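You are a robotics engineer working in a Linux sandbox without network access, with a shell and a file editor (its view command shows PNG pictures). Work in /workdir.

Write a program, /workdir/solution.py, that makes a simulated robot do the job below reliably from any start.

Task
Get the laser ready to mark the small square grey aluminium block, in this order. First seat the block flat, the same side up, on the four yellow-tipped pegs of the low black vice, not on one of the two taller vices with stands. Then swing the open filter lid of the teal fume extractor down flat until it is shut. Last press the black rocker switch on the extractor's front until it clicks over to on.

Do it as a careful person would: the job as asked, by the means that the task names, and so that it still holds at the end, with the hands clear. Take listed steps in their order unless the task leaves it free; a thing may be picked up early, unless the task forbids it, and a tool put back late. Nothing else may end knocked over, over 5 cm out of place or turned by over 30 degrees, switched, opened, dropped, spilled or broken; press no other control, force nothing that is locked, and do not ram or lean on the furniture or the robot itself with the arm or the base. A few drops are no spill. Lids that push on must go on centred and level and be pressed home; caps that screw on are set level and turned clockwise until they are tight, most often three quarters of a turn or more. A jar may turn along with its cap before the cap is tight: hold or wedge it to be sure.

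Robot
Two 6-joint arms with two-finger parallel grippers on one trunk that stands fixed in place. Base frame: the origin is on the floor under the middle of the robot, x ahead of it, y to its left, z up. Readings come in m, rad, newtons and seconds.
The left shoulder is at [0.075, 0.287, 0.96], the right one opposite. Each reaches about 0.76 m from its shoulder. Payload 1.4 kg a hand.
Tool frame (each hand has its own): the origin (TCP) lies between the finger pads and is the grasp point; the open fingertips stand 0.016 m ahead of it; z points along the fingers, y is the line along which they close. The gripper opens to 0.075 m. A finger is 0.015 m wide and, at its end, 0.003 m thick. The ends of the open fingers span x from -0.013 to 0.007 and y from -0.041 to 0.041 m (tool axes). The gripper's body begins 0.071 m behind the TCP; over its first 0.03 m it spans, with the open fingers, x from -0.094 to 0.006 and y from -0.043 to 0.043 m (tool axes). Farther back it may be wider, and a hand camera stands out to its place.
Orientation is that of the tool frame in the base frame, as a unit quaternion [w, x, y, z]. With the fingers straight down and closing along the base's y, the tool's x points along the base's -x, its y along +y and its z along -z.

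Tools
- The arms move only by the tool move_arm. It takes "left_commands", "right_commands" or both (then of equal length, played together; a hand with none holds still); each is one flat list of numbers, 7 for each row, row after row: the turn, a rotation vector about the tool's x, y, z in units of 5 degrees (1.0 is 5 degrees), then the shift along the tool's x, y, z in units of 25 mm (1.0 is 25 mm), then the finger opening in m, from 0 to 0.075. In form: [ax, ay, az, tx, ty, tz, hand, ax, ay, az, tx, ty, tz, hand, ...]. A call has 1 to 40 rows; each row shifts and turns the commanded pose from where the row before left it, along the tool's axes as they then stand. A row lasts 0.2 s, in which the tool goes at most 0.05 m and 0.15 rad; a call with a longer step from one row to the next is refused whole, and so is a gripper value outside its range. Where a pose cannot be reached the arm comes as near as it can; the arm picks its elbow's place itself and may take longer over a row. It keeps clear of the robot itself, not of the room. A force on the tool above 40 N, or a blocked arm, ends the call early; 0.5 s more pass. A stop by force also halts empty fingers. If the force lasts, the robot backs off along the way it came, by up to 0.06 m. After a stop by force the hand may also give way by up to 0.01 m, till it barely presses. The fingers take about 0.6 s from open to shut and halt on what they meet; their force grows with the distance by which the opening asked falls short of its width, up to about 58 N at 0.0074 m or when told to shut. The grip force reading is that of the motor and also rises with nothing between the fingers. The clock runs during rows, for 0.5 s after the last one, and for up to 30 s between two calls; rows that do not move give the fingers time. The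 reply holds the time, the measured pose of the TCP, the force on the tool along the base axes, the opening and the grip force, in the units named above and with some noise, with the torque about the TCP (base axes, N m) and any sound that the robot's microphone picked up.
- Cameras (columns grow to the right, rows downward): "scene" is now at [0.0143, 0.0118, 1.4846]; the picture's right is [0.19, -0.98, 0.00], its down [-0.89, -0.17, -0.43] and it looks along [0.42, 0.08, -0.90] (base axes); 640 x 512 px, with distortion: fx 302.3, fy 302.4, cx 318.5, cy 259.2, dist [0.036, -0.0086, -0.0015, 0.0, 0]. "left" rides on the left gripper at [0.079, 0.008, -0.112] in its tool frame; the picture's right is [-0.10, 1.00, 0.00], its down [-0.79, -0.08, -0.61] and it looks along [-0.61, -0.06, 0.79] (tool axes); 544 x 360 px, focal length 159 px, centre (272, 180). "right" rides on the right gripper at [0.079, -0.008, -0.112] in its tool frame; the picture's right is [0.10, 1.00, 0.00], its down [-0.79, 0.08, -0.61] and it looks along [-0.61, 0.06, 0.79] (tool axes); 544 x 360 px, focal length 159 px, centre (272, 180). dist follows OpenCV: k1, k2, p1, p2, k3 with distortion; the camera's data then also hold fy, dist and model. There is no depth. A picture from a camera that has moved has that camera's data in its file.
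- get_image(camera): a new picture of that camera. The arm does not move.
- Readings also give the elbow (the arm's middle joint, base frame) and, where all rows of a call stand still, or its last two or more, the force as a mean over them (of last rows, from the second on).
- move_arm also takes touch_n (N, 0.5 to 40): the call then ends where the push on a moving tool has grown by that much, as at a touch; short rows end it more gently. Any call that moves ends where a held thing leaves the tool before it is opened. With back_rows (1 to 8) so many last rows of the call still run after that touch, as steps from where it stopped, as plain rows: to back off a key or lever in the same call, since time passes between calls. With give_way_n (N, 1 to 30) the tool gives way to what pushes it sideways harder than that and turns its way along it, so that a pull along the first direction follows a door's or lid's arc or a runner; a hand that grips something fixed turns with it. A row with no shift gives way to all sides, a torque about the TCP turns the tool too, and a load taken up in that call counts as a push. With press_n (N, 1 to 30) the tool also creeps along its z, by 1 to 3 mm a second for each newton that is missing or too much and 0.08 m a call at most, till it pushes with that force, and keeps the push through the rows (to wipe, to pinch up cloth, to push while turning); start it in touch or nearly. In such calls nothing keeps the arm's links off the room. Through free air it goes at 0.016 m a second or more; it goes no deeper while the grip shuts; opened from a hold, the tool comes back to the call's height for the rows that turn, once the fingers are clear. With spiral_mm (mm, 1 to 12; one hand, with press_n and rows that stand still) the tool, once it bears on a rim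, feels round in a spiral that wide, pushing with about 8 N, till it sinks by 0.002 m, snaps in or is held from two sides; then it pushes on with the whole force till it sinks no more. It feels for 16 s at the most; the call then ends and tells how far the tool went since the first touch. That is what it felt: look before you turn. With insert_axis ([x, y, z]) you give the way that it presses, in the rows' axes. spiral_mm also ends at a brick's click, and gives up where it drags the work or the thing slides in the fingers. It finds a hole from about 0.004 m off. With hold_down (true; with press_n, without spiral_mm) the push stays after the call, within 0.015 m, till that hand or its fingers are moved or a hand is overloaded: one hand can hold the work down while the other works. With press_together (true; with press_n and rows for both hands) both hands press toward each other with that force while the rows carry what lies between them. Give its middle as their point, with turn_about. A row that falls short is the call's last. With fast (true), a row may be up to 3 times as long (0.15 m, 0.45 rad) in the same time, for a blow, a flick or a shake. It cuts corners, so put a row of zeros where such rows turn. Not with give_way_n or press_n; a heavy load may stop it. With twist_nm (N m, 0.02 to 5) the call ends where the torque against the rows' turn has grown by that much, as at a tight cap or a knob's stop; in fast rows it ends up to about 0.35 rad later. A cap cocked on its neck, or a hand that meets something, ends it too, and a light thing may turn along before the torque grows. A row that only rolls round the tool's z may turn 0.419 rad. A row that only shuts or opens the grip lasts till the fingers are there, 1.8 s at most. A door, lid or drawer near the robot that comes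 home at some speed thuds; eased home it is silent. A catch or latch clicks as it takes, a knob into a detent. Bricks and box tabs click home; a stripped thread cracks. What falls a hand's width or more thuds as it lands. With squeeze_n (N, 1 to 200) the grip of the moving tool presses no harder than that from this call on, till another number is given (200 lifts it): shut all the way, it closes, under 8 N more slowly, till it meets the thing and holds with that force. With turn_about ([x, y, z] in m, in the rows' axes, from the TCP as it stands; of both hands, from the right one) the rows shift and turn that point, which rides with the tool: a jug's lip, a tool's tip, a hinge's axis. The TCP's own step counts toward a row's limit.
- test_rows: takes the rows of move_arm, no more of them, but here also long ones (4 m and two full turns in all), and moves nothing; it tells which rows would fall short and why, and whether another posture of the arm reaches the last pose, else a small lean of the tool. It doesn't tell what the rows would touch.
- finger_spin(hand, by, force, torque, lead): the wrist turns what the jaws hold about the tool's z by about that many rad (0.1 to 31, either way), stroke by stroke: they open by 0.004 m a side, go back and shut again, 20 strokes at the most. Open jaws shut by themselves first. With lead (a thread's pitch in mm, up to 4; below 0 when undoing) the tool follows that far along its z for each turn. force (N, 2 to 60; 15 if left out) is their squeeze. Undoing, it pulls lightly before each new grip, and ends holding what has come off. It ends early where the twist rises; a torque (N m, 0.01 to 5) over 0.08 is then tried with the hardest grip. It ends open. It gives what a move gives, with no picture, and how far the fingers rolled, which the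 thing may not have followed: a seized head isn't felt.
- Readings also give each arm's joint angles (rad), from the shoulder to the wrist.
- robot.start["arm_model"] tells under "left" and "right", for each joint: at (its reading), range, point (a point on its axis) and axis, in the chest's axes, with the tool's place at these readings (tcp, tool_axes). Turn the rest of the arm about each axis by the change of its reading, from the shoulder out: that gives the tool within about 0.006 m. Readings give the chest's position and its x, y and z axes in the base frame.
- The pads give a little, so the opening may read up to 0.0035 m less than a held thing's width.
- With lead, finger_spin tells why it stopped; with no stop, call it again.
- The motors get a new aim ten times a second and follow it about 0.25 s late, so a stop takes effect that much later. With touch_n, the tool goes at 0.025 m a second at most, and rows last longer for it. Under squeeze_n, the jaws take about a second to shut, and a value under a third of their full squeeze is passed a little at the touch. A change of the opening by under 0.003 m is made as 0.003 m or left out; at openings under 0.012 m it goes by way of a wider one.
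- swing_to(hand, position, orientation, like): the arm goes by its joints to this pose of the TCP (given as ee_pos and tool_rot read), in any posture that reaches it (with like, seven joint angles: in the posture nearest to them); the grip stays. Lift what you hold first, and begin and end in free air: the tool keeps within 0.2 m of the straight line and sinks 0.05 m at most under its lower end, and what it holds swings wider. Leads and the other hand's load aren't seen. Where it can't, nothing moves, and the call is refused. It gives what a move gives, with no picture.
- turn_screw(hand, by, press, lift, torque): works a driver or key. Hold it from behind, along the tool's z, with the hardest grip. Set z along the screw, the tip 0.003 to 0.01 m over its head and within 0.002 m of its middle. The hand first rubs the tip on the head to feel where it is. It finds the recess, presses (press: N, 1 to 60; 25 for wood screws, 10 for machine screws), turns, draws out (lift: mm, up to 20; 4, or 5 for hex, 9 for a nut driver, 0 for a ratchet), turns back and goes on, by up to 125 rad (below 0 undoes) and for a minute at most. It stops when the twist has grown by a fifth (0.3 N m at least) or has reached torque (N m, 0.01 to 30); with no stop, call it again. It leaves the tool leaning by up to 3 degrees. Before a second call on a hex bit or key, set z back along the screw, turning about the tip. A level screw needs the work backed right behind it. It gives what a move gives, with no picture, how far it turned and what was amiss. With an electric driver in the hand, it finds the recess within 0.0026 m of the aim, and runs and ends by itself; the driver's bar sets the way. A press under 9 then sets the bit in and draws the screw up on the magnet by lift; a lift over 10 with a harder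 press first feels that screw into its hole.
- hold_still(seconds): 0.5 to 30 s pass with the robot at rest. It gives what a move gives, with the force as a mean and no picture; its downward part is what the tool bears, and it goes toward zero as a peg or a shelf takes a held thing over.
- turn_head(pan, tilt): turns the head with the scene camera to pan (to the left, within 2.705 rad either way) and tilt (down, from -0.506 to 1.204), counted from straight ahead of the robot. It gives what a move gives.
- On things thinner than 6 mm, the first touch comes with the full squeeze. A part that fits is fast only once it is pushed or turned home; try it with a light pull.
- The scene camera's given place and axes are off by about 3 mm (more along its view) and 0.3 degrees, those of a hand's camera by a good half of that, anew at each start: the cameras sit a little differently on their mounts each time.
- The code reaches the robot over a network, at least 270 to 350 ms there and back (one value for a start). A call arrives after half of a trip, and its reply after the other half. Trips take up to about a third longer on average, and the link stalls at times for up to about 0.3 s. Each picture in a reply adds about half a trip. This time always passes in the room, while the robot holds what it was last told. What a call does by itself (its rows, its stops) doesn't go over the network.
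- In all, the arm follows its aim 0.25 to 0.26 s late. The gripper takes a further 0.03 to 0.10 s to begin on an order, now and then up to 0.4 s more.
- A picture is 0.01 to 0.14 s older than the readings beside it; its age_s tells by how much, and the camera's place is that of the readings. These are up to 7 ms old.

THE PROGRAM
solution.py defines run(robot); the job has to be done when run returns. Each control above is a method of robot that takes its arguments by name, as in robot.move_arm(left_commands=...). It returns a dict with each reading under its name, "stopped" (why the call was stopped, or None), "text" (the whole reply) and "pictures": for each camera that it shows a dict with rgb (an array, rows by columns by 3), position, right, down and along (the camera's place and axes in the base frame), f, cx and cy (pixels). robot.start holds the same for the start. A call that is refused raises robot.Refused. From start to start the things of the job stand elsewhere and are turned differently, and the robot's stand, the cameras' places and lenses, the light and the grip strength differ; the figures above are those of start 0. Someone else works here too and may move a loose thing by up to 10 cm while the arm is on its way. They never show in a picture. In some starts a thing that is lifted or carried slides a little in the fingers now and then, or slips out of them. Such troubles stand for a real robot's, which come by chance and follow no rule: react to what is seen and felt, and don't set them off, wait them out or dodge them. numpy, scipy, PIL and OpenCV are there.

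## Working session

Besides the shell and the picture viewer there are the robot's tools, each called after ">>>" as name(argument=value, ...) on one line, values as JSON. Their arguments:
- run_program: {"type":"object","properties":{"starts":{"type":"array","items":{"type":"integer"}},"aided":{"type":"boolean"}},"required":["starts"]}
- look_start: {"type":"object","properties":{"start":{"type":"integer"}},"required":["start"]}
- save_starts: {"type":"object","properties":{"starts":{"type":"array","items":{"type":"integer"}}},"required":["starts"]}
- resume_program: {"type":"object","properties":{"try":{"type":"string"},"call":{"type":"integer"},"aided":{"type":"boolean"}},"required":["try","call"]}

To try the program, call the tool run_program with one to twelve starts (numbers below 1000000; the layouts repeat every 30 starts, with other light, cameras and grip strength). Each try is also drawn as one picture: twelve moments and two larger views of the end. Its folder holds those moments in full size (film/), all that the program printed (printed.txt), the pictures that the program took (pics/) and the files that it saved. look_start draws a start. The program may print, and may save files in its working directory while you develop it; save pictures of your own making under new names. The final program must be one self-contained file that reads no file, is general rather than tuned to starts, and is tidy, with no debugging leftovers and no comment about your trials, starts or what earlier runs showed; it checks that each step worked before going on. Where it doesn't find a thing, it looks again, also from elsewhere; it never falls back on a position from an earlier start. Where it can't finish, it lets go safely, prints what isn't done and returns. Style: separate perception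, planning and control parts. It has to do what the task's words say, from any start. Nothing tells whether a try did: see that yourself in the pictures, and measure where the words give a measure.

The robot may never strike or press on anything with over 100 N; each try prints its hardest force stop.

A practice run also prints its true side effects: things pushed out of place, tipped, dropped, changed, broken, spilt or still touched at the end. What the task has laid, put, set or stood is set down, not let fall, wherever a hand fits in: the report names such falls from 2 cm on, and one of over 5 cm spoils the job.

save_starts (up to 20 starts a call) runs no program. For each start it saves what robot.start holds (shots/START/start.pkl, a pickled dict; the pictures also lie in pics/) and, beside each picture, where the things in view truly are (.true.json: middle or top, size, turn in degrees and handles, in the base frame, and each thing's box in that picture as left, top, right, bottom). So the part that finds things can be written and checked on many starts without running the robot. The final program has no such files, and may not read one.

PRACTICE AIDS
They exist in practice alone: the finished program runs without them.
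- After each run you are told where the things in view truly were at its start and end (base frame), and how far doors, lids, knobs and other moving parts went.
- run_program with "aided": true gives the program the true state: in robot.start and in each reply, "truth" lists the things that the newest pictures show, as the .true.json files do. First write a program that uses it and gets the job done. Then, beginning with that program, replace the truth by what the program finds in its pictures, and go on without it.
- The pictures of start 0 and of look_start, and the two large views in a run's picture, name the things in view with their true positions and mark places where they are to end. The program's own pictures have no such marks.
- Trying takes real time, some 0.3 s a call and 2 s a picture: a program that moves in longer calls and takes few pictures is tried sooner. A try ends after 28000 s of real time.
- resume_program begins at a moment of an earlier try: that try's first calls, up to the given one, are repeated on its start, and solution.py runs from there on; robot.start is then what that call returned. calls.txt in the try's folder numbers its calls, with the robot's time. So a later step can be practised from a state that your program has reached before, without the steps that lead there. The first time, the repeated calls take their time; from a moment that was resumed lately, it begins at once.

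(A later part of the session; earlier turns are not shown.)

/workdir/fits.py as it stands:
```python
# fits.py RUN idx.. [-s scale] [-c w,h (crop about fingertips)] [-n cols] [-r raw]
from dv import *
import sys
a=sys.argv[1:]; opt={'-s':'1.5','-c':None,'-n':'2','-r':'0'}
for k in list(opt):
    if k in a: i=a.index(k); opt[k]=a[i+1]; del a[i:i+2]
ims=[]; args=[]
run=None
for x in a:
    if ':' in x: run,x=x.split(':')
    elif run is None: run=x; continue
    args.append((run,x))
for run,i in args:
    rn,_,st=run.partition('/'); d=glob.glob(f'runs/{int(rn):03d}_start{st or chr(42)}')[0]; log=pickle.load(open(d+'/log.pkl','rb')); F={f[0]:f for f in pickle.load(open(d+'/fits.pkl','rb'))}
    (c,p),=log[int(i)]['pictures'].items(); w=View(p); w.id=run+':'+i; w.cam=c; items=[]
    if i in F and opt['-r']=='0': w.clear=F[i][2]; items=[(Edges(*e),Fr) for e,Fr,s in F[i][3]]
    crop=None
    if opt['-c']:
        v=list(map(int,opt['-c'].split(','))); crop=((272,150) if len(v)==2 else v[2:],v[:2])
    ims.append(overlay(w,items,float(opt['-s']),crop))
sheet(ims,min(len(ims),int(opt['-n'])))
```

```bash
cd /workdir && python fits.py 23/10:41 23/10:63 -s 2 -n 1; sed -n 20,123p src/10_shapes.py
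```

```text
JOINT_ZERO = vec(0, 0, np.pi / 2, 0, np.pi / 2, 0)
TOOL_AT_ZERO = pose((0.5053, 0, 0.28)) @ turned('y', 90)
LINK_BALLS = {
    1: [(0.02, 0, z, 0.042) for z in (0.05, 0.11, 0.17, 0.22)],
    2: [(0.02, 0, 0.265, 0.048), (0.05, 0, 0.315, 0.048), (0.265, -0.012, 0.324, 0.037),
        (0.265, 0.012, 0.324, 0.037)] + [(x, 0, 0.324, 0.036) for x in (0.1, 0.14, 0.18, 0.22)],
    3: [(0.3, 0, 0.365, 0.03), (0.339, 0, 0.372, 0.033), (0.339, 0, 0.397, 0.035)],
    4: [(x, 0, 0.324, 0.033) for x in (0.33, 0.365, 0.4)],
}
CAMERA_BALLS = [(0.02, 0, -0.125, 0.012), (0.05, 0, -0.124, 0.012)] + [
    (x, y, z, 0.009) for y in (-0.014, 0.014)
    for x, z in ((0.0795, -0.124), (0.0965, -0.124), (0.088, -0.1325), (0.088, -0.1155))]
PALM_BALLS = [(x, y, -0.079, 0.013) for x in (-0.085, -0.065, -0.044, -0.023, -0.003)
              for y in (-0.034, 0.034)] + [(-0.085, 0, -0.079, 0.013), (-0.003, 0, -0.079, 0.013)]
FINGER_BALLS = [(x, 0.015, -0.062, 0.012) for x in (-0.08, -0.055, -0.028, -0.002)] + [
    (-0.038, 0.009, -0.038, 0.01), (-0.001, 0.01, -0.038, 0.01), (-0.024, 0.006, -0.02, 0.007),
    (0.001, 0.007, -0.02, 0.007), (-0.014, 0.003, -0.004, 0.005), (0.003, 0.003, -0.004, 0.005),
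    (-0.005, 0.001, 0.0125, 0.0035), (0.0035, 0.001, 0.0125, 0.0035)]
PART_NAMES = ('upper arm', 'forearm', 'wrist', 'motor', 'camera', 'palm', 'finger', 'thumb')
PAD_POINTS = vec(*[(0.003 - 0.1 * (z - 0.016), 0, z) for z in np.arange(0.016, -0.025, -0.005)],
                 (-0.005, 0, 0.016), (-0.012, 0, 0.004))
FINGERTIP = vec(-0.001, 0, 0.016)
STIFFEST = vec(0.235, 0, 0.972)  # a push this way goes through the wrist, which is soft
FULL_OPENING = 0.075
TRUNK = [Box.span('board', (-0.2, 0.156), (-0.412, 0.412), (0.865, 0.893)),
         Box.span('trunk', (-0.2, 0.08), (-0.1, 0.1), (0, 0.87)),
         Box.span('mast', (-0.09, 0.01), (-0.04, 0.04), (0.89, 1.42)),
         Box.span('head', (-0.12, 0.08), (-0.08, 0.08), (1.42, 1.6))]

# ---- The laser station. Its frame lies on the desk under the middle of the white tile,
# with x toward the wall and y to the left.
DESK_HEIGHT = 0.75
TILE_TOP = 0.034
PLATE_TOP = 0.025
TRAY_FRAME = pose((-0.041, 0, 0.167)) @ turned('y', -44)
FURNITURE = [
    Box.span('desk', (-0.17, 0.5), (-0.9, 1.5), (-0.05, 0)),
    Box.span('wall', (0.47, 0.6), (-1.2, 1.5), (-0.8, 1.5)),
    Box.span('side wall', (-1.0, 0.6), (-1.1, -0.9), (-0.8, 1.5)),
    Box.span('plate', (-0.157, 0.45), (-0.204, 0.151), (0, PLATE_TOP)),
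    Box.span('tile', (-0.154, 0.154), (-0.1055, 0.1055), (0, TILE_TOP)),
    Box.span('fence', (-0.06, 0.12), (0.1, 0.125), (0, TILE_TOP + 0.002)),
    Box.span('fence', (-0.13, 0.12), (-0.2, -0.13), (0, TILE_TOP + 0.002)),
    Box.span('stop screw', (-0.111, -0.097), (0.109, 0.123), (0, 0.038)),
    Box.span('laser head', (-0.073, 0.45), (-0.076, 0.03), (0.372, 0.485)),
    Box.span('lens', (-0.069, 0.029), (-0.05, -0.004), (0.335, 0.38)),
    Box.span('lens', (-0.06, 0.02), (-0.067, 0.013), (0.335, 0.38)),
    Box.span('lens', (-0.043, 0.003), (-0.076, 0.022), (0.335, 0.38)),
    Box.span('column', (0.2, 0.45), (-0.19, -0.07), (0, 1.0)),
    Box.span('tray', (-0.002, 0.25), (0.153, 0.56), (-0.005, 0.006), TRAY_FRAME),
    Box.span('tray stop', (0, 0.008), (0.181, 0.198), (0, 0.024), TRAY_FRAME),
    Box.span('tray stop', (0, 0.008), (0.51, 0.535), (0, 0.024), TRAY_FRAME),
    Box.span('tray clamp', (0.054, 0.09), (0.123, 0.154), (-0.006, 0.028), TRAY_FRAME),
    Box.span('locker', (-0.014, 0.11), (0.267, 0.44), (0, 0.162)),
    Box.span('locker door', (-0.04, 0), (0.285, 0.44), (0, 0.14)),
    Box.span('locker foot', (-0.037, 0.11), (0.258, 0.44), (0, 0.019)),
    Box.span('locker roof', (-0.046, 0.11), (0.258, 0.44), (0.136, 0.145)),
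    Box.span('cables', (0.115, 0.45), (0.15, 0.44), (0, 0.07)),
    Box.span('locker handle', (-0.072, -0.04), (0.31, 0.345), (0.04, 0.15)),
    Box.span('plastic block', (-0.17, -0.052), (0.279, 0.345), (0, 0.014)),
    Box.span('mouse', (-0.09, 0.012), (-0.352, -0.288), (0, 0.034)),
    Box.span('control box', (0, 0.45), (-0.69, -0.45), (0, 0.42)),
    Box.span('tall vices', (0.03, 0.45), (-0.69, -0.45), (0.4, 0.65)),
    Box.span('key strap', (-0.036, 0.05), (-0.53, -0.412), (0.3, 0.445)),
    Box.span('buttons', (-0.036, 0.0), (-0.66, -0.48), (0.33, 0.4)),
]
UNSEEN = Box.span('what may stand on the desk', (-0.17, 0.5), (-0.9, 1.5), (0, 0.2))

# ---- The block. Its frame lies at its middle.
BLOCK_HALF = vec(0.02, 0.02, 0.01)

# ---- The low vice. Its frame lies between the four peg tips, with its screw along y.
PEG_OFFSET = 0.016
PEG_RADIUS = 0.0067
PEG_HEIGHT = 0.014
VICE_HEIGHT = 0.054
VICE_SOLIDS = [Box.span('vice', (-0.025, 0.025), (-0.04, 0.04), (-VICE_HEIGHT, -PEG_HEIGHT)),
               Box.span('screw', (-0.018, 0.018), (-0.056, 0.056), (-VICE_HEIGHT, -PEG_HEIGHT)),
               Box.span('pegs', (-0.023, 0.023), (-0.023, 0.023), (-PEG_HEIGHT, 0))]

# ---- The extractor. Its frame lies on the desk under the rocker, in the plane of its
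# front, with x into the body.
EXTRACTOR_TOP = 0.085
HINGE = vec(0, -0.0807, 0.072)
HOOD_FRAME = pose((-0.06, 0.068, 0.128)) @ turned('z', -12) @ turned('y', 8)
EXTRACTOR_SOLIDS = [
    Box.span('extractor', (0, 0.194), (-0.081, 0.081), (0, EXTRACTOR_TOP)),
    Box.span('hood', (-0.004, 0.022), (-0.046, 0.046), (-0.07, 0.07), HOOD_FRAME),
    Box.span('hood', (0.02, 0.05), (-0.03, 0.03), (-0.03, 0.055), HOOD_FRAME),
    Box.span('hose', (0, 0.19), (-0.022, 0.022), (0.13, 0.19),
             pose((-0.01, 0.055, 0)) @ turned('z', -21)),
    Box.span('hose', (0.135, 0.185), (-0.038, 0.012), (0.08, 0.16)),
]
ROCKER_FRAME = pose((-0.0105, 0, 0.0615)) @ turned('y', -12)  # on its raised half, while it is off

# ---- The lid. Its frame is the extractor's while it is shut.
LID_WIDE_OPEN = np.radians(84)
LID_GRIP = vec(0.012, -0.027, 0.0845)
LID_SOLID = Box.span('lid', (-0.004, 0.107), (-0.081, -0.011), (0.061, 0.0845))


def lid_frame(extractor, angle):
    angle = np.asarray(angle, float)
    return extractor @ pose(HINGE, np.stack([angle, 0 * angle, 0 * angle], -1)) @ pose(-HINGE)
```

View /workdir/v/m.png

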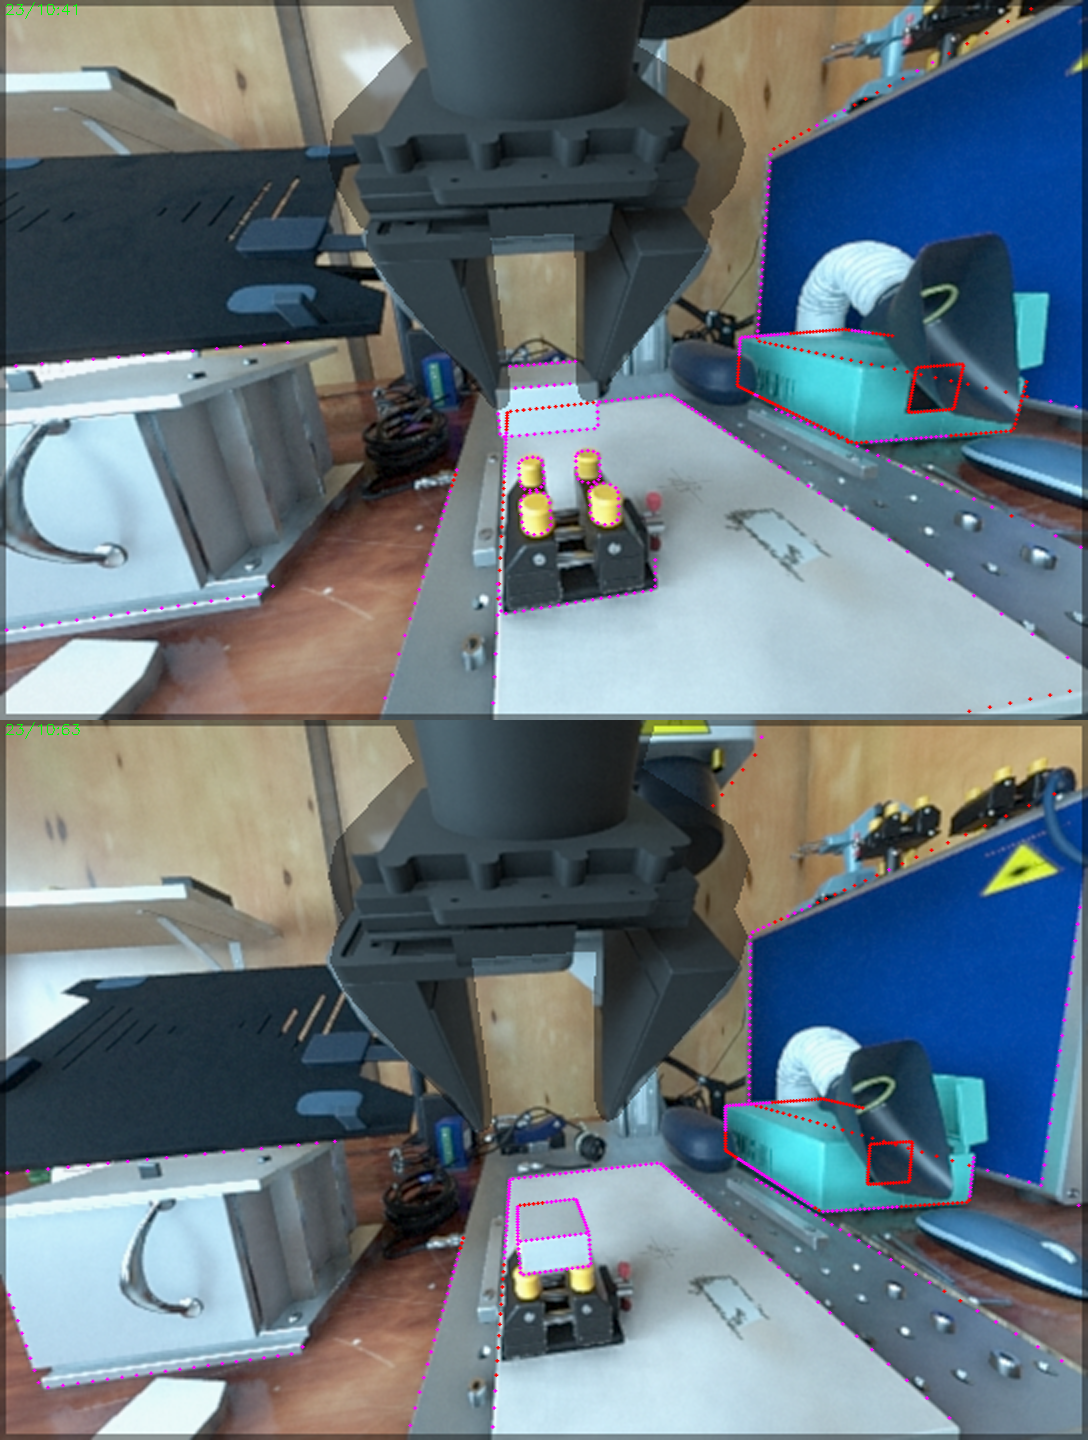

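```bash
cd /workdir && wc -l src/* && cat src/00_head.py src/30_plan.py
```

```text
  127 src/00_head.py
  123 src/10_shapes.py
  109 src/12_looks.py
   88 src/15_kin.py
  113 src/20_view.py
  117 src/22_fit.py
  214 src/24_scene.py
  217 src/30_plan.py
  171 src/40_control.py
  113 src/45_crew.py
  144 src/50_block.py
  100 src/60_lid.py
   48 src/70_switch.py
   37 src/90_run.py
 1721 total
"""Make the laser marker ready: seat the block, shut the filter lid, switch the extractor on.

The file has five parts: geometry, the shapes of robot and things, perception,
planning and control. The three steps of the job and run() stand at the end.
Lengths are in metres; a pose is a 4 x 4 matrix in the robot's base frame.
"""
from collections import namedtuple
from contextlib import suppress
from copy import copy
from itertools import chain, islice, product

import cv2
import numpy as np
from scipy.linalg import block_diag
from scipy.spatial.transform import Rotation


class Trouble(Exception):
    """A step can't be finished; the message says why."""


class Slipped(Trouble):
    """What a hand was carrying has left it."""


# =============================================================================
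# Geometry
# =============================================================================

def vec(*values):
    return np.array(values, float)


def pose(position=(0, 0, 0), turn=(0, 0, 0)):
    """Pose from a position and a rotation vector; stacks of them give a stack."""
    position, turn = np.broadcast_arrays(np.asarray(position, float), np.asarray(turn, float))
    result = np.zeros(position.shape[:-1] + (4, 4))
    matrices = Rotation.from_rotvec(turn.reshape(-1, 3).copy()).as_matrix()
    result[..., :3, :3] = matrices.reshape(turn.shape + (3,))
    result[..., :3, 3] = position
    result[..., 3, 3] = 1
    return result


def upright(x, y, z, yaw):
    """Pose of a thing that stands level."""
    x, y, z, yaw = np.broadcast_arrays(x, y, z, yaw)
    return pose(np.stack([x, y, z], -1), np.stack([0 * yaw, 0 * yaw, yaw], -1))


def turned(axis, degrees):
    return pose(turn=np.radians(degrees) * np.eye(3)['xyz'.index(axis)])


def shifted(frame, offset):
    """The same pose, moved along the base axes."""
    return pose(offset) @ frame


def inverse(frame):
    return np.linalg.inv(frame)


def place(frame, points):
    """Points given in a frame (or in each of a stack of frames), in its parent's axes."""
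    points = np.asarray(points)
    if points.ndim == 1:
        return frame[..., :3, :3] @ points + frame[..., :3, 3]
    return points @ np.swapaxes(frame[..., :3, :3], -1, -2) + frame[..., None, :3, 3]


def origin(frame):
    return frame[..., :3, 3]


def yaw_of(frame):
    return np.arctan2(frame[1, 0], frame[0, 0])


def wrapped(angle, period=2 * np.pi):
    return (angle + period / 2) % period - period / 2


def turn_between(first, second):
    """Rotation vector, in the first pose's axes, that takes it to the second."""
    return Rotation.from_matrix(first[:3, :3].T @ second[:3, :3]).as_rotvec()


def gap_between(first, second):
    """Distance and angle between two poses."""
    return (np.linalg.norm(origin(second) - origin(first)),
            np.linalg.norm(turn_between(first, second)))


def line_between(first, second, step, turn_step):
    """Evenly spaced poses after the first, up to and including the second."""
    distance, angle = gap_between(first, second)
    count = int(max(1, np.ceil(distance / step), np.ceil(angle / turn_step)))
    share = np.arange(1, count + 1)[:, None] / count
    poses = first @ pose(turn=share * turn_between(first, second))
    poses[:, :3, 3] = origin(first) + share * (origin(second) - origin(first))
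    return poses


def grid(*axes):
    """All combinations of the given values, one to a row."""
    return np.stack(np.meshgrid(*axes, indexing='ij'), -1).reshape(-1, len(axes))


def spread(reach, step):
    count = int(round(reach / step))
    return np.arange(-count, count + 1) * step


DRAWS = np.vstack([np.zeros(9), np.random.default_rng(0).normal(size=(799, 9))])


def climb(score, candidates, scatter, stages, keep=16, tries=40):
    """Follow the best candidates uphill in ever smaller steps; score takes a stack of them
    and the stage. Gives the summits and their scores, best first."""
    seeds = candidates[np.argsort(-score(candidates, stages[0]))[:keep]]
    for level, stage in enumerate(stages):
        around = seeds[:, None] + DRAWS[:tries, :len(scatter)] @ scatter.T * 0.65 ** level
        merits = score(around.reshape(-1, len(scatter)), stage).reshape(len(seeds), -1)
        seeds, merits = around[np.arange(len(seeds)), merits.argmax(1)], merits.max(1)
    order = np.argsort(-merits)
    return seeds[order], merits[order]


# =============================================================================
# Planning: poses and paths that keep clear of the room
# =============================================================================

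GRIP_POINT = vec(0, 0, 0.008)
GRIP_RISE = 0.0045
RELEASE_OPENING = 0.056
APPROACH = 0.045
SEAT_SLOPE = 0.5
PART_MARGINS = dict(zip(PART_NAMES, (0.008, 0.008, 0.006, 0.005, 0.004, 0.003, 0, 0)))
DICE = np.random.default_rng(1)


def pointing(yaw, pitch, roll=0):
    """Tool axes with the fingers leaning ahead from straight down by pitch; all in rad."""
    pitch = np.asarray(pitch, float)
    lean = pose(turn=np.stack([0 * pitch, np.pi - pitch, 0 * pitch], -1))
    return upright(0, 0, 0, yaw) @ lean @ upright(0, 0, 0, roll)


def aimed(axes, point, tool_point):
    """The tool pose with these axes that brings a point of the tool to a point of the room."""
    return pose(point) @ axes @ pose(-np.asarray(tool_point))


class Space:
    """The room as one arm meets it."""

    def __init__(self, kinematics, boxes, heading, other_arm, opening, load):
        self.kinematics, self.heading, self.opening, self.load = kinematics, heading, opening, load
        self.boxes = boxes + TRUNK
        self.other_centres, self.other_radii = map(np.concatenate, zip(*other_arm.values()))

    def opened(self, opening):
        """The same for an empty hand with this opening."""
        space = copy(self)
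        space.opening, space.load = opening, None
        return space

    def beside(self, box):
        """The same with one more thing in it."""
        space = copy(self)
        space.boxes = self.boxes + [box]
        return space

    def gaps(self, joints):
        """How much room each ball of the arm has; the balls make the last axis."""
        parts = self.kinematics.parts(joints, self.opening)
        centres = np.concatenate([centres for centres, _ in parts.values()], -2)
        radii = np.concatenate([radii + PART_MARGINS[name] for name, (_, radii) in parts.items()])
        if self.load is not None:
            corners = place(self.load, grid(*np.outer(BLOCK_HALF - 0.003, (-1, 0, 1))))
            centres = np.concatenate([centres, place(self.kinematics.tool(np.nan_to_num(joints)), corners)], -2)
            radii = np.r_[radii, np.full(len(corners), 0.003)]
        nearest = distances(self.boxes, centres).min(-1)
        for centre, radius in zip(self.other_centres[:26], self.other_radii):
            nearest = np.minimum(nearest, np.linalg.norm(centres - centre, axis=-1) - radius - 0.03)
        shoulder = origin(self.kinematics.mount)
        own_base = np.linalg.norm(centres - shoulder, axis=-1) - 0.06
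        own_base[..., :4] = 1
        return np.minimum(nearest, own_base) - radii

    def room(self, joints):
        """The least gap; negative also where the joints can't go."""
        return np.where(self.kinematics.slack(joints) > 0.02, self.gaps(joints).min(-1), -1)

    def cramp(self, tools):
        """A cost for each pose that grows as the arm nears things or its joints' stops."""
        joints = self.kinematics.solve(tools)
        slack = self.kinematics.slack(joints)
        costs = np.full(slack.shape, np.inf)
        able = slack > 0.05
        if able.any():
            space = self.opened(self.opening[able]) if np.ndim(self.opening) else self
            gaps = space.gaps(joints[able])
            costs[able] = np.exp(-gaps.clip(-0.1) / 0.004).sum(-1) + 3 * np.exp(-slack[able] / 0.08)
        return costs

    def route(self, start, goal, margin):
        """Joint angles to pass through, ending with the goal; None if no way is found."""
        ends = vec(start, goal)
        room_at_ends = self.room(ends) - 0.002

        def length(*stops):
            return np.linalg.norm(np.diff(stops, axis=0) * (1, 1, 1, 0.6, 0.6, 0.3), axis=1).sum()

        def free(first, second):
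            steps = np.linspace(first, second, 2 + int(length(first, second) / 0.03))
            away = np.abs(steps[:, None] - ends).max(-1)
            return np.all(self.room(steps) >= np.minimum(margin, (room_at_ends + 0.06 * away).min(1)))

        if free(start, goal):
            return [goal]
        for scatter in (0.1, 0.2, 0.4, 0.8):
            vias = DICE.normal(start + DICE.random((400, 1)) * (goal - start), scatter)
            vias = sorted(vias[self.room(vias) >= margin], key=lambda via: length(start, via, goal))[:50]
            pairs = product([via for via in vias if free(start, via)],
                            [via for via in vias if free(via, goal)])
            for first, second in sorted(pairs, key=lambda pair: length(start, *pair, goal))[:40]:
                if free(first, second):
                    return [first, goal] if first is second else [first, second, goal]
        return None


def resting_poses(space, joints, eye, sights):
    """Roomy poses, best first, in which the arm doesn't hide the sights from the eye."""
    swing, reach, height, pitch = grid(np.radians(spread(130, 10)), (0.14, 0.18, 0.23, 0.28),
                                       (1.0, 1.06, 1.12), np.radians([0, 25])).T
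    shoulder = origin(space.kinematics.mount)
    points = np.c_[shoulder[0] + reach * np.cos(swing), shoulder[1] + reach * np.sin(swing), height]
    tools = pose(points) @ pointing(swing, pitch)
    angles = space.kinematics.solve(tools)
    roomy = (space.room(angles) > 0.04) & (space.kinematics.slack(angles) > 0.15)
    tools, angles = tools[roomy], angles[roomy]
    centres, radii = (np.concatenate(column, axis) for column, axis in zip(
        zip(*space.kinematics.parts(angles, FULL_OPENING).values()), (-2, 0)))
    rays = (sights - eye) / np.linalg.norm(sights - eye, axis=1, keepdims=True)
    off_ray = np.linalg.norm(np.cross((centres - eye)[:, :, None], rays), axis=-1)
    hidden = (off_ray < radii[:, None] + 0.015).any(1).mean(1)
    return tools[np.argsort(8 * hidden + np.linalg.norm(angles - joints, axis=1) / 3)]


def viewpoints(space, point, distance):
    """Roomy poses from which the hand's camera sees a point past the fingertips; each
    differs from those before it."""
    turn, pitch, further = grid(np.radians(spread(75, 15)), np.radians([15, 25, 35, 45, 55]),
                                (0, 0.03, 0.06)).T
    sight = vec(0.057, 0, 0) + np.outer(distance + further, (-0.19, 0, 1))
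    tools = aimed(pointing(space.heading + turn, pitch), point, sight)
    room = space.room(space.kinematics.solve(tools))
    costs = turn ** 2 + 2 * (pitch - 0.6) ** 2 + 5 * further + 40 * (0.04 - room).clip(0)
    costs[room < 0.015] = np.inf
    while np.isfinite(costs.min()):
        best = costs.argmin()
        yield tools[best]
        costs[(np.abs(turn - turn[best]) < 0.4) & (np.abs(pitch - pitch[best]) < 0.25)] = np.inf


def grip_pose(yaw, pitch, setback=0, aside=0):
    """The tool in the block's frame, by so much short of its middle and to the left of it."""
    return (upright(0, 0, 0, yaw) @ upright(-setback, aside, GRIP_RISE, 0) @ pointing(0, pitch)
            @ pose(-GRIP_POINT))


def backed_off(tools, distance, slope):
    """Tool poses drawn up and back from where they point; slope counts from the vertical."""
    slope = np.asarray(slope)[..., None]
    back = np.cross((0, 0, 1), tools[..., :3, 1])
    return shifted(tools, distance * (back * np.sin(slope) + vec(0, 0, 1) * np.cos(slope)))


def cramp_on_way(space, tools, slope):
    """The cost of some tool poses together with that of the way in."""
    return sum(space.cramp(backed_off(tools, distance, slope)) for distance in (0, 0.02, APPROACH))


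# tool: its pose in the block's frame. slope: of the way in and out.
Grip = namedtuple('Grip', 'cost tool opening slope')


def best_grip(space, block, seat):
    """How to take the block so that there is room both where it lies and at its seat."""
    pitches = np.radians(np.arange(10, 71, 5))
    sides = np.arange(4)[:, None] * np.pi / 2
    at_seat = cramp_on_way(space.opened(RELEASE_OPENING), seat @ grip_pose(sides, pitches), SEAT_SLOPE)
    at_seat = at_seat.min(0).clip(0, 1000)
    low, high = vec((-np.pi, pitches[0], 0, -0.008, 0.05, 0.2),
                    (np.pi, pitches[-1], 0.015, 0.008, 0.066, 1.25))

    def merit(rows, _):
        yaw, pitch, setback, aside, opening, slope = rows.clip(low, high).T
        tools = grip_pose(yaw, pitch, setback, aside)
        pads = PAD_POINTS + vec(1, -1)[:, None, None, None] * np.outer(opening, (0, 0.5, 0))[:, None]
        play = distances(BLOCK.solids, place(tools, pads)).min((-2, -1))
        askew = wrapped(yaw, np.pi / 2)
        sideways = wrapped(yaw + yaw_of(block) - space.heading)
        return -(cramp_on_way(space.opened(opening), block @ tools, slope) + np.interp(pitch, pitches, at_seat)
                 + 6 * np.exp(-play / 0.003).sum(0) + 25 * askew ** 2 + 2 * (setback / 0.015) ** 2
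                 + (aside / 0.01) ** 2 + 2 * (pitch - 0.5) ** 2 + sideways ** 2 + (slope - 0.4) ** 2)

    candidates = grid(wrapped(np.add.outer(sides, (-0.2, 0, 0.2)).ravel()), pitches, (0, 0.013),
                      (-0.005, 0, 0.005), (0.056,), (0.4, 1.0))
    summits, merits = climb(merit, candidates, np.diag([0.06, 0.05, 0.003, 0.002, 0.003, 0.15]), range(6), 10)
    yaw, pitch, setback, aside, opening, slope = summits[0].clip(low, high)
    return Grip(-merits[0], grip_pose(yaw, pitch, setback, aside), opening, slope)


def aligned(frame, like):
    """A square thing's frame, turned by quarter turns to lie nearest to another."""
    return frame @ turned('z', 90 * round((yaw_of(like) - yaw_of(frame)) / (np.pi / 2)))


def squared_up(load):
    """The block's pose in the tool's axes once the closing fingers have centred it."""
    across = max(np.vstack([load[:3, :2].T, -load[:3, :2].T]), key=lambda axis: axis[1])
    return pose(origin(load) * (1, 0, 1), np.cross(across, (0, 1, 0))) @ pose(-origin(load)) @ load


Push = namedtuple('Push', 'cost axes')


def best_push(legs, direction, weight):
    """Tool axes with which shut fingers have room at each leg, a pair of a space and a point for
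    their tips, and on the way in. weight is how much it counts that they push stiffly."""
    def merit(rows, _):
        axes = pointing(*rows.T)
        tools = [(space, aimed(axes, point, FINGERTIP)) for space, point in legs]
        tools += [(tools[0][0], tools[0][1] @ pose((0, 0, -back))) for back in (0.02, APPROACH)]
        askew = 1 - axes[:, :3, :3] @ STIFFEST @ direction
        return -(sum(space.cramp(tool) for space, tool in tools) + weight * askew)

    candidates = grid(legs[0][0].heading + np.radians(spread(45, 15)), np.radians(np.arange(0, 91, 15)),
                      np.radians(spread(120, 20)))
    summits, merits = climb(merit, candidates, np.diag([0.1, 0.1, 0.15]), range(5), 8, 30)
    return Push(-merits[0], pointing(*summits[0]))
```

```bash
cd /workdir && cat src/40_control.py src/45_crew.py
```

```text
# =============================================================================
# Control: the arms and the cameras
# =============================================================================

class Link:
    """The connection to the robot, with its newest readings."""

    def __init__(self, robot):
        self.robot, self.readings = robot, robot.start
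        self.clicks = 0

    def call(self, tool, **arguments):
        reply = getattr(self.robot, tool)(**arguments)
        if 'left_ee_pos' in reply:
            self.readings = reply
        self.clicks += str(reply.get('heard')).count('click')
        return reply


class Arm:
    """One arm. Its methods speak of where the tool truly is, as far as that is known."""

    def __init__(self, link, hand):
        self.link, self.hand = link, hand
        self.as_read = Kinematics(hand, link.readings)
        self.model = Kinematics(hand, link.readings)
        self.camera = HandCamera(self.model, self.joints)
        self.aim = self.reading
        self.opening = float(np.clip(self.width, 0, FULL_OPENING))
        self.lead = np.zeros(6)
        self.load = None
        self.resting = False

    @property
    def joints(self):
        return np.delete(vec(*self.link.readings[self.hand + '_joint angles']), 2)

    @property
    def reading(self):
        w, x, y, z = self.link.readings[self.hand + '_tool_rot']
        return pose(self.link.readings[self.hand + '_ee_pos'], Rotation.from_quat([x, y, z, w]).as_rotvec())

    @property
    def width(self):
        return self.link.readings[self.hand + '_opening']

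    @property
    def grips_block(self):
        return abs(self.width - 2 * BLOCK_HALF[0]) < 0.004

    @property
    def tool(self):
        return self.model.tool(self.joints)

    @property
    def tip(self):
        return place(self.tool, FINGERTIP)

    def parts(self):
        return self.model.parts(self.joints, self.width)

    def joints_for(self, tool):
        joints = self.model.solve(tool)
        if np.any(self.model.slack(joints) < 0):
            raise Trouble('the %s arm cannot reach the pose that is needed' % self.hand)
        return joints

    def play(self, aims, **options):
        """Send the commanded pose through these poses, one a row. False if it was stopped."""
        for first in range(0, len(aims), 40):
            rows = []
            for aim in aims[first:first + 40]:
                rows += [*(turn_between(self.aim, aim) / np.radians(5)),
                         *(origin(inverse(self.aim) @ aim) / 0.025), self.opening]
                self.aim = aim
            commands = {self.hand + '_commands': [float(value) for value in rows]}
            stopped = self.link.call('move_arm', **commands, **options)['stopped']
            if stopped:
                self.aim = self.reading
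            if self.load is not None and not self.grips_block:
                self.load = None
                raise Slipped('the block slipped out of the %s hand' % self.hand)
            if stopped:
                return False
        return True

    def glide(self, joints, step=0.025, **options):
        """Send the motors' aim through these joint angles, at most step metres a row."""
        aims = [self.aim]
        for aim in self.as_read.tool(vec(*joints)):
            aims += list(line_between(aims[-1], aim, step, 5 * step))
        return self.play(aims[1:], **options)

    def follow(self, route, step=0.025):
        """Go along a route through free air, with a short halt at each corner."""
        stops, dense = [self.joints, *route], []
        for start, end in zip(stops, stops[1:]):
            probes = self.model.tool(np.linspace(start, end, 9))
            travel = np.sum([gap_between(*pair) for pair in zip(probes, probes[1:])], 0)
            dense += [*np.linspace(start, end, 2 + int(max(travel[0], travel[1] / 5) / step * 1.15))[1:], end]
        self.lead = np.zeros(6)
        went = self.glide(dense, step)
        miss, turn = gap_between(self.tool, self.model.tool(route[-1]))
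        return went and miss < 0.02 and turn < 0.1

    def slide_to(self, tool):
        """Go straight to a pose."""
        self.lead = np.zeros(6)
        self.glide(self.joints_for(line_between(self.tool, tool, 0.008, 0.04)), 0.016)

    def back_out(self, tool):
        """Turn back and go straight to a pose, without sagging on the way."""
        self.lead = np.zeros(6)
        self.creep_to(tool, 0.006, 0.005)

    def creep_to(self, tool, step=0.004, within=0.002):
        """Go straight to a pose in short moves, learning on the way by how much the aim has to
        lead the soft joints. Gives the distance by which the pose was missed."""
        goals = self.joints_for(line_between(self.tool, tool, step, 5 * step))
        for count, goal in enumerate([*goals, goals[-1], goals[-1]], 1):
            self.glide([goal + self.lead])
            self.lead = (self.lead + 0.5 * (goal - self.joints)).clip(-0.025, 0.025)
            if count >= len(goals) and gap_between(self.tool, tool)[0] < within:
                break
        return gap_between(self.tool, tool)[0]

    def push(self, tool, ways, forces):
        """Aim so far beyond a pose that the fingertips, if held up there, push with these forces
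        along these ways (columns). The next aim will make up for any drift across them."""
        goal = self.joints_for(tool)
        self.glide([goal + self.lead + self.model.lead(goal, ways @ forces)] * 2, 0.006)
        level = shifted(tool, ways @ ways.T @ (origin(self.tool) - origin(tool)))
        self.lead = (self.lead + 0.6 * (self.joints_for(level) - self.joints)).clip(-0.05, 0.05)

    def grip(self, opening):
        self.opening = opening
        self.play([self.aim] * 3)


class Eyes:
    """Takes pictures and has them read."""

    BALL_SKIN = vec(*(way / np.linalg.norm(way) for way in grid(*[(-1, 0, 1)] * 3) if way.any()))

    def __init__(self, link, arms, scene):
        self.link, self.arms, self.scene = link, arms, scene
        self.head_place = vec(*link.readings['pictures']['scene']['position'])
        self.station_pan = None

    def view(self, camera):
        view = View(self.link.call('get_image', camera=camera)['pictures'][camera])
        for arm in self.arms:
            own = arm.hand == camera
            for name, (centres, radii) in arm.as_read.parts(arm.joints, arm.width).items():
                if not (own and name == 'camera'):
                    skin = centres[:, None] + self.BALL_SKIN * (radii[:, None, None] + (0.001 if own else 0.01))
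                    view.blank(place(inverse(view.frame), skin.reshape(-1, 3)))
        return view

    def from_head(self, pan, tilt):
        self.link.call('turn_head', pan=float(np.clip(pan, -2.7, 2.7)), tilt=float(np.clip(tilt, -0.5, 1.2)))
        view = self.view('scene')
        return Survey(self.scene, view, Placement(view.frame, doubt(0.003, 0.004, 0.3, 0.3)))

    def from_hand(self, arm):
        view = self.view(arm.hand)
        arm.camera.move_to(arm.joints, inverse(arm.reading) @ view.frame)
        carried = [box.placed(arm.tool @ arm.load) for box in BLOCK.solids if arm.load is not None]
        return Survey(self.scene, view, arm.camera, carried)


HEAD_TILT = 0.9
HEAD_SWEEP = ((0, 0), (0.45, -0.1), (-0.45, -0.1), (0, 0.2), (1.0, 0), (-1.0, 0))
HAND_SWEEP = ((0.03, -0.3, 0.03), (-0.05, 0.25, 0.03), (-0.05, 0, 0.03))


class Crew:
    """Arms, eyes and what is known of the room, working together."""

    def __init__(self, robot):
        self.link = Link(robot)
        self.scene = Scene()
        self.arms = [Arm(self.link, hand) for hand in ('left', 'right')]
        self.eyes = Eyes(self.link, self.arms, self.scene)

    def other(self, arm):
        return self.arms[arm is self.arms[0]]

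    def space(self, arm, *without):
        station, boxes = self.scene.frame(STATION), self.scene.solids(without)
        if not (self.scene.knows(EXTRACTOR) and self.scene.knows(VICE)):
            boxes.append(UNSEEN.placed(station))
        return Space(arm.model, boxes, yaw_of(station), self.other(arm).parts(),
                     max(arm.opening, arm.width), arm.load)

    def travel(self, arm, tool, margin):
        """Go to a pose through free air. False if there is no way."""
        goal, space = arm.model.solve(tool), self.space(arm)
        routes = (space.route(arm.joints, goal, share * margin) for share in (1, 0.65, 0.35))
        route = arm.model.slack(goal) > 0 and next(filter(None, routes), None)
        if not route:
            return False
        arm.resting = False
        if not arm.follow(route):
            raise Trouble('the %s arm met something on its way' % arm.hand)
        return True

    def rest(self, *arms):
        """Draw arms back to where they neither touch nor hide anything."""
        sights = place(self.scene.frame(STATION),
                       grid((-0.15, -0.05, 0.05), np.arange(-0.42, 0.35, 0.04), (0.02,)))
        for arm in (arm for arm in arms if not arm.resting):
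            tools = resting_poses(self.space(arm), arm.joints, self.eyes.head_place, sights)
            if not any(self.travel(arm, tool, 0.03) for tool in tools[:6]):
                raise Trouble('there is no free way back for the %s arm' % arm.hand)
            arm.resting = True

    def vantages(self, arm, point, distance, count):
        """Take the hand to one view of a point after another."""
        self.rest(self.other(arm))
        tools = islice(viewpoints(self.space(arm), point, distance), count)
        return (tool for tool in tools if self.travel(arm, tool, 0.025))

    def head_surveys(self):
        """Readings of the head's picture: toward the station first, then all round."""
        pan = self.link.readings['head pan, tilt'][0]
        if self.eyes.station_pan is not None:
            pan = self.eyes.station_pan
        for more_pan, more_tilt in HEAD_SWEEP:
            yield self.eyes.from_head(pan + more_pan, HEAD_TILT + more_tilt)

    def desk_surveys(self):
        """Readings of pictures of the desk: from the head first, then from the hands."""
        self.rest(*self.arms)
        yield from islice(self.head_surveys(), 4)
        for point in place(self.scene.frame(STATION), HAND_SWEEP):
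            arm = min(self.arms, key=lambda arm: np.linalg.norm(origin(arm.model.mount) - point))
            for _ in self.vantages(arm, point, 0.22, 2):
                yield self.eyes.from_hand(arm)

    def find_station(self):
        self.scene.forget(STATION)
        if not any(survey.find(STATION) for survey in self.head_surveys()):
            raise Trouble('the laser station is nowhere to be seen')
        frame = self.scene.frame(STATION)
        self.scene.note(STATION, Placement(frame, doubt(1e-4, 1e-4, 0.01, 0.01)))
        self.eyes.station_pan = np.arctan2(frame[1, 3] - 0.1, frame[0, 3])

    def scan(self, *kinds):
        """Search the whole desk for these things."""
        for survey in self.desk_surveys():
            kinds = [kind for kind in kinds if not (survey.oriented and survey.find(kind))]
            survey.close()
            if not kinds:
                return
        raise Trouble('could not find the ' + kinds[0].name)

    def get_bearings(self):
        self.find_station()
        self.rest(*self.arms)
        self.find_station()
        self.scan(EXTRACTOR, VICE)

    def look(self, arm, *kinds):
        """Take a picture with the hand. Gives its reading if it shows all of these things."""
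        survey = self.eyes.from_hand(arm)
        found = all([survey.track(kind) or survey.oriented and survey.find(kind) for kind in kinds])
        if arm.load is not None:
            arm.load = survey.held_block(arm.load)
        survey.close()
        return survey if found else None

    def close_looks(self, arm, kind, point=(0, 0, 0)):
        """Readings that show a point of a thing, from one side after another."""
        vantages = self.vantages(arm, place(self.scene.frame(kind), point), 0.11, 3)
        return filter(None, (self.look(arm, kind) for _ in vantages))

    def sightings(self, arm, kind, point):
        """The same; but if the thing has been moved, it is searched for."""
        yield from self.close_looks(arm, kind, point)
        self.scan(kind)
        yield from self.close_looks(arm, kind, point)
```

```bash
cd /workdir && cat src/50_block.py src/90_run.py
```

```text
# =============================================================================
# Step 1: the block
# =============================================================================

HOVER = 0.022
MOST_CRAMP = 100


def seat_of(scene):
    return scene.frame(VICE) @ pose((0, 0, BLOCK_HALF[2]))


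def lies_at(block, wanted, within, degrees):
    distance, angle = gap_between(aligned(block, wanted), wanted)
    return distance < within and angle < np.radians(degrees)


def plan_grip(crew, arm):
    return best_grip(crew.space(arm, 'block'), crew.scene.frame(BLOCK), seat_of(crew.scene))


def find_block(crew):
    """Get a close look at the block, wherever it now lies. Gives the arm that suits it."""
    scene = crew.scene
    for _ in range(5):
        if not scene.knows(BLOCK):
            crew.scan(BLOCK)
        expected = scene.frame(BLOCK)
        arm = min(crew.arms, key=lambda arm: plan_grip(crew, arm).cost)
        if not any(crew.close_looks(arm, BLOCK)):
            scene.forget(BLOCK)
        elif lies_at(scene.frame(BLOCK), expected, 0.015, 46):
            return arm
    raise Trouble('could not get a close look at the aluminium block')


def close_in(crew, arm, grip):
    """Bring the open fingers round the block, by sight. False if it isn't where it was."""
    planned = crew.scene.frame(BLOCK)

    def sighted_tool():
        if crew.look(arm, BLOCK) and lies_at(crew.scene.frame(BLOCK), planned, 0.008, 10):
            return aligned(crew.scene.frame(BLOCK), planned) @ grip.tool

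    for distance in (HOVER, 0):
        tool = sighted_tool()
        if tool is None:
            return False
        miss = arm.creep_to(backed_off(tool, distance, grip.slope), 0.004, 0.0015 if distance else 0.003)
    if miss > 0.005:
        # A fingertip stands on the rim of a narrow gap: feel for the gap to either side.
        for aside in (-0.003, 0.003, 0):
            arm.glide([arm.joints_for(tool @ pose((0, aside, 0)))] * 2, 0.002)
        miss = gap_between(arm.tool, tool)[0]
    return miss < 0.005 and sighted_tool() is not None


def pick_up(crew, arm):
    """True if the block is in the hand and lifted."""
    grip = plan_grip(crew, arm)
    hover = backed_off(crew.scene.frame(BLOCK) @ grip.tool, APPROACH, grip.slope)
    arm.opening = grip.opening
    if grip.cost > MOST_CRAMP or not crew.travel(arm, hover, 0.012):
        crew.scene.forget(BLOCK)
        return False
    if close_in(crew, arm, grip):
        arm.grip(0)
        if arm.grips_block:
            arm.load = squared_up(inverse(arm.tool) @ crew.scene.frame(BLOCK))
            crew.scene.forget(BLOCK)
        else:
            arm.grip(grip.opening)
    arm.back_out(hover)
    return arm.load is not None


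def lower_block(crew, arm):
    """Lower the block from above the vice, by sight. True if it then rests on the pegs."""
    def sighted_seat(within, degrees):
        if crew.look(arm, VICE):
            seat = aligned(seat_of(crew.scene), arm.tool @ arm.load)
            return seat if lies_at(arm.tool @ arm.load, seat, within, degrees) else None

    for height, step, within in ((0.015, 0.004, 0.002), (0.005, 0.0025, 0.0015), (-0.001, 0.002, 0.003)):
        seat = sighted_seat(0.06, 12)
        if seat is None:
            return False
        arm.creep_to(shifted(seat, (0, 0, height)) @ inverse(arm.load), step, within)
    return sighted_seat(0.004, 6) is not None


def hover_over(crew, arm, spots):
    """Carry the block to just above the roomiest of these poses for it. False if there is no way."""
    tools = (spots[:, None] @ upright(0, 0, 0, np.arange(4) * np.pi / 2)).reshape(-1, 4, 4) @ inverse(arm.load)
    costs = cramp_on_way(crew.space(arm).opened(RELEASE_OPENING), tools, SEAT_SLOPE)
    return costs.min() < MOST_CRAMP and crew.travel(arm, shifted(tools[costs.argmin()], (0, 0, 0.04)), 0.028)


def release(crew, arm):
    crew.scene.note(BLOCK, Placement(arm.tool @ arm.load, doubt(0.002, 0.002, 2, 2)))
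    arm.load = None
    arm.grip(RELEASE_OPENING)
    arm.slide_to(backed_off(arm.tool, APPROACH, SEAT_SLOPE))


def set_aside(crew, arm):
    """Set the block down on a free part of the white tile."""
    x, y = grid((-0.12, -0.08, -0.04), spread(0.07, 0.035)).T
    spots = crew.scene.frame(STATION) @ upright(x, y, TILE_TOP + BLOCK_HALF[2], 0)
    if not hover_over(crew, arm, spots[distances(crew.scene.solids(['tile', 'plate', 'desk']), origin(spots)).min(-1) > 0.04]):
        raise Trouble('there is no free place to set the block down')
    crew.look(arm)
    arm.creep_to(shifted(arm.tool, (0, 0, origin(spots)[0, 2] - origin(arm.tool @ arm.load)[2] - 0.002)))
    release(crew, arm)


def put_down(crew, arm):
    """Set the block on the pegs and let go. If that can't be done, set it aside for a new grip."""
    for attempt in range(4):
        if attempt == 2:
            crew.scan(VICE)
        if attempt < 3 and hover_over(crew, arm, seat_of(crew.scene)[None]) and lower_block(crew, arm):
            return release(crew, arm)
    set_aside(crew, arm)


def seat_block(crew):
    for _ in range(8):
        arm = find_block(crew)
        if lies_at(crew.scene.frame(BLOCK), seat_of(crew.scene), 0.004, 8):
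            return
        with suppress(Slipped):
            if pick_up(crew, arm):
                put_down(crew, arm)
    raise Trouble('the block could not be seated')


def check_block(crew):
    """See that the block hasn't left its seat meanwhile."""
    crew.rest(*crew.arms)
    if not any(survey.oriented and survey.track(BLOCK) for survey in islice(crew.head_surveys(), 3)):
        seat_block(crew)


# =============================================================================
# The job
# =============================================================================

STEPS = (('find the vice and the extractor', Crew.get_bearings),
         ('seat the block on the pegs', seat_block),
         ('shut the filter lid', shut_lid),
         ('switch the extractor on', switch_on),
         ('check that the block is still seated', check_block))


def let_go(crew):
    """Set down what a hand still holds, and draw both hands clear."""
    for arm in crew.arms:
        if arm.load is not None:
            with suppress(Slipped):
                set_aside(crew, arm)
    if crew.scene.knows(STATION):
        crew.rest(*crew.arms)


def run(robot):
    crew = Crew(robot)
    for index, (_, step) in enumerate(STEPS):
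        try:
            step(crew)
        except (Trouble, robot.Refused) as trouble:
            print('Stopped: %s. Not done: %s.' % (trouble, '; '.join(name for name, _ in STEPS[index:])))
            break
    else:
        print('The block is seated, the lid is shut and the extractor is on.')
    try:
        let_go(crew)
    except (Trouble, robot.Refused) as trouble:
        print('Not done: draw the hands back (%s).' % trouble)
```

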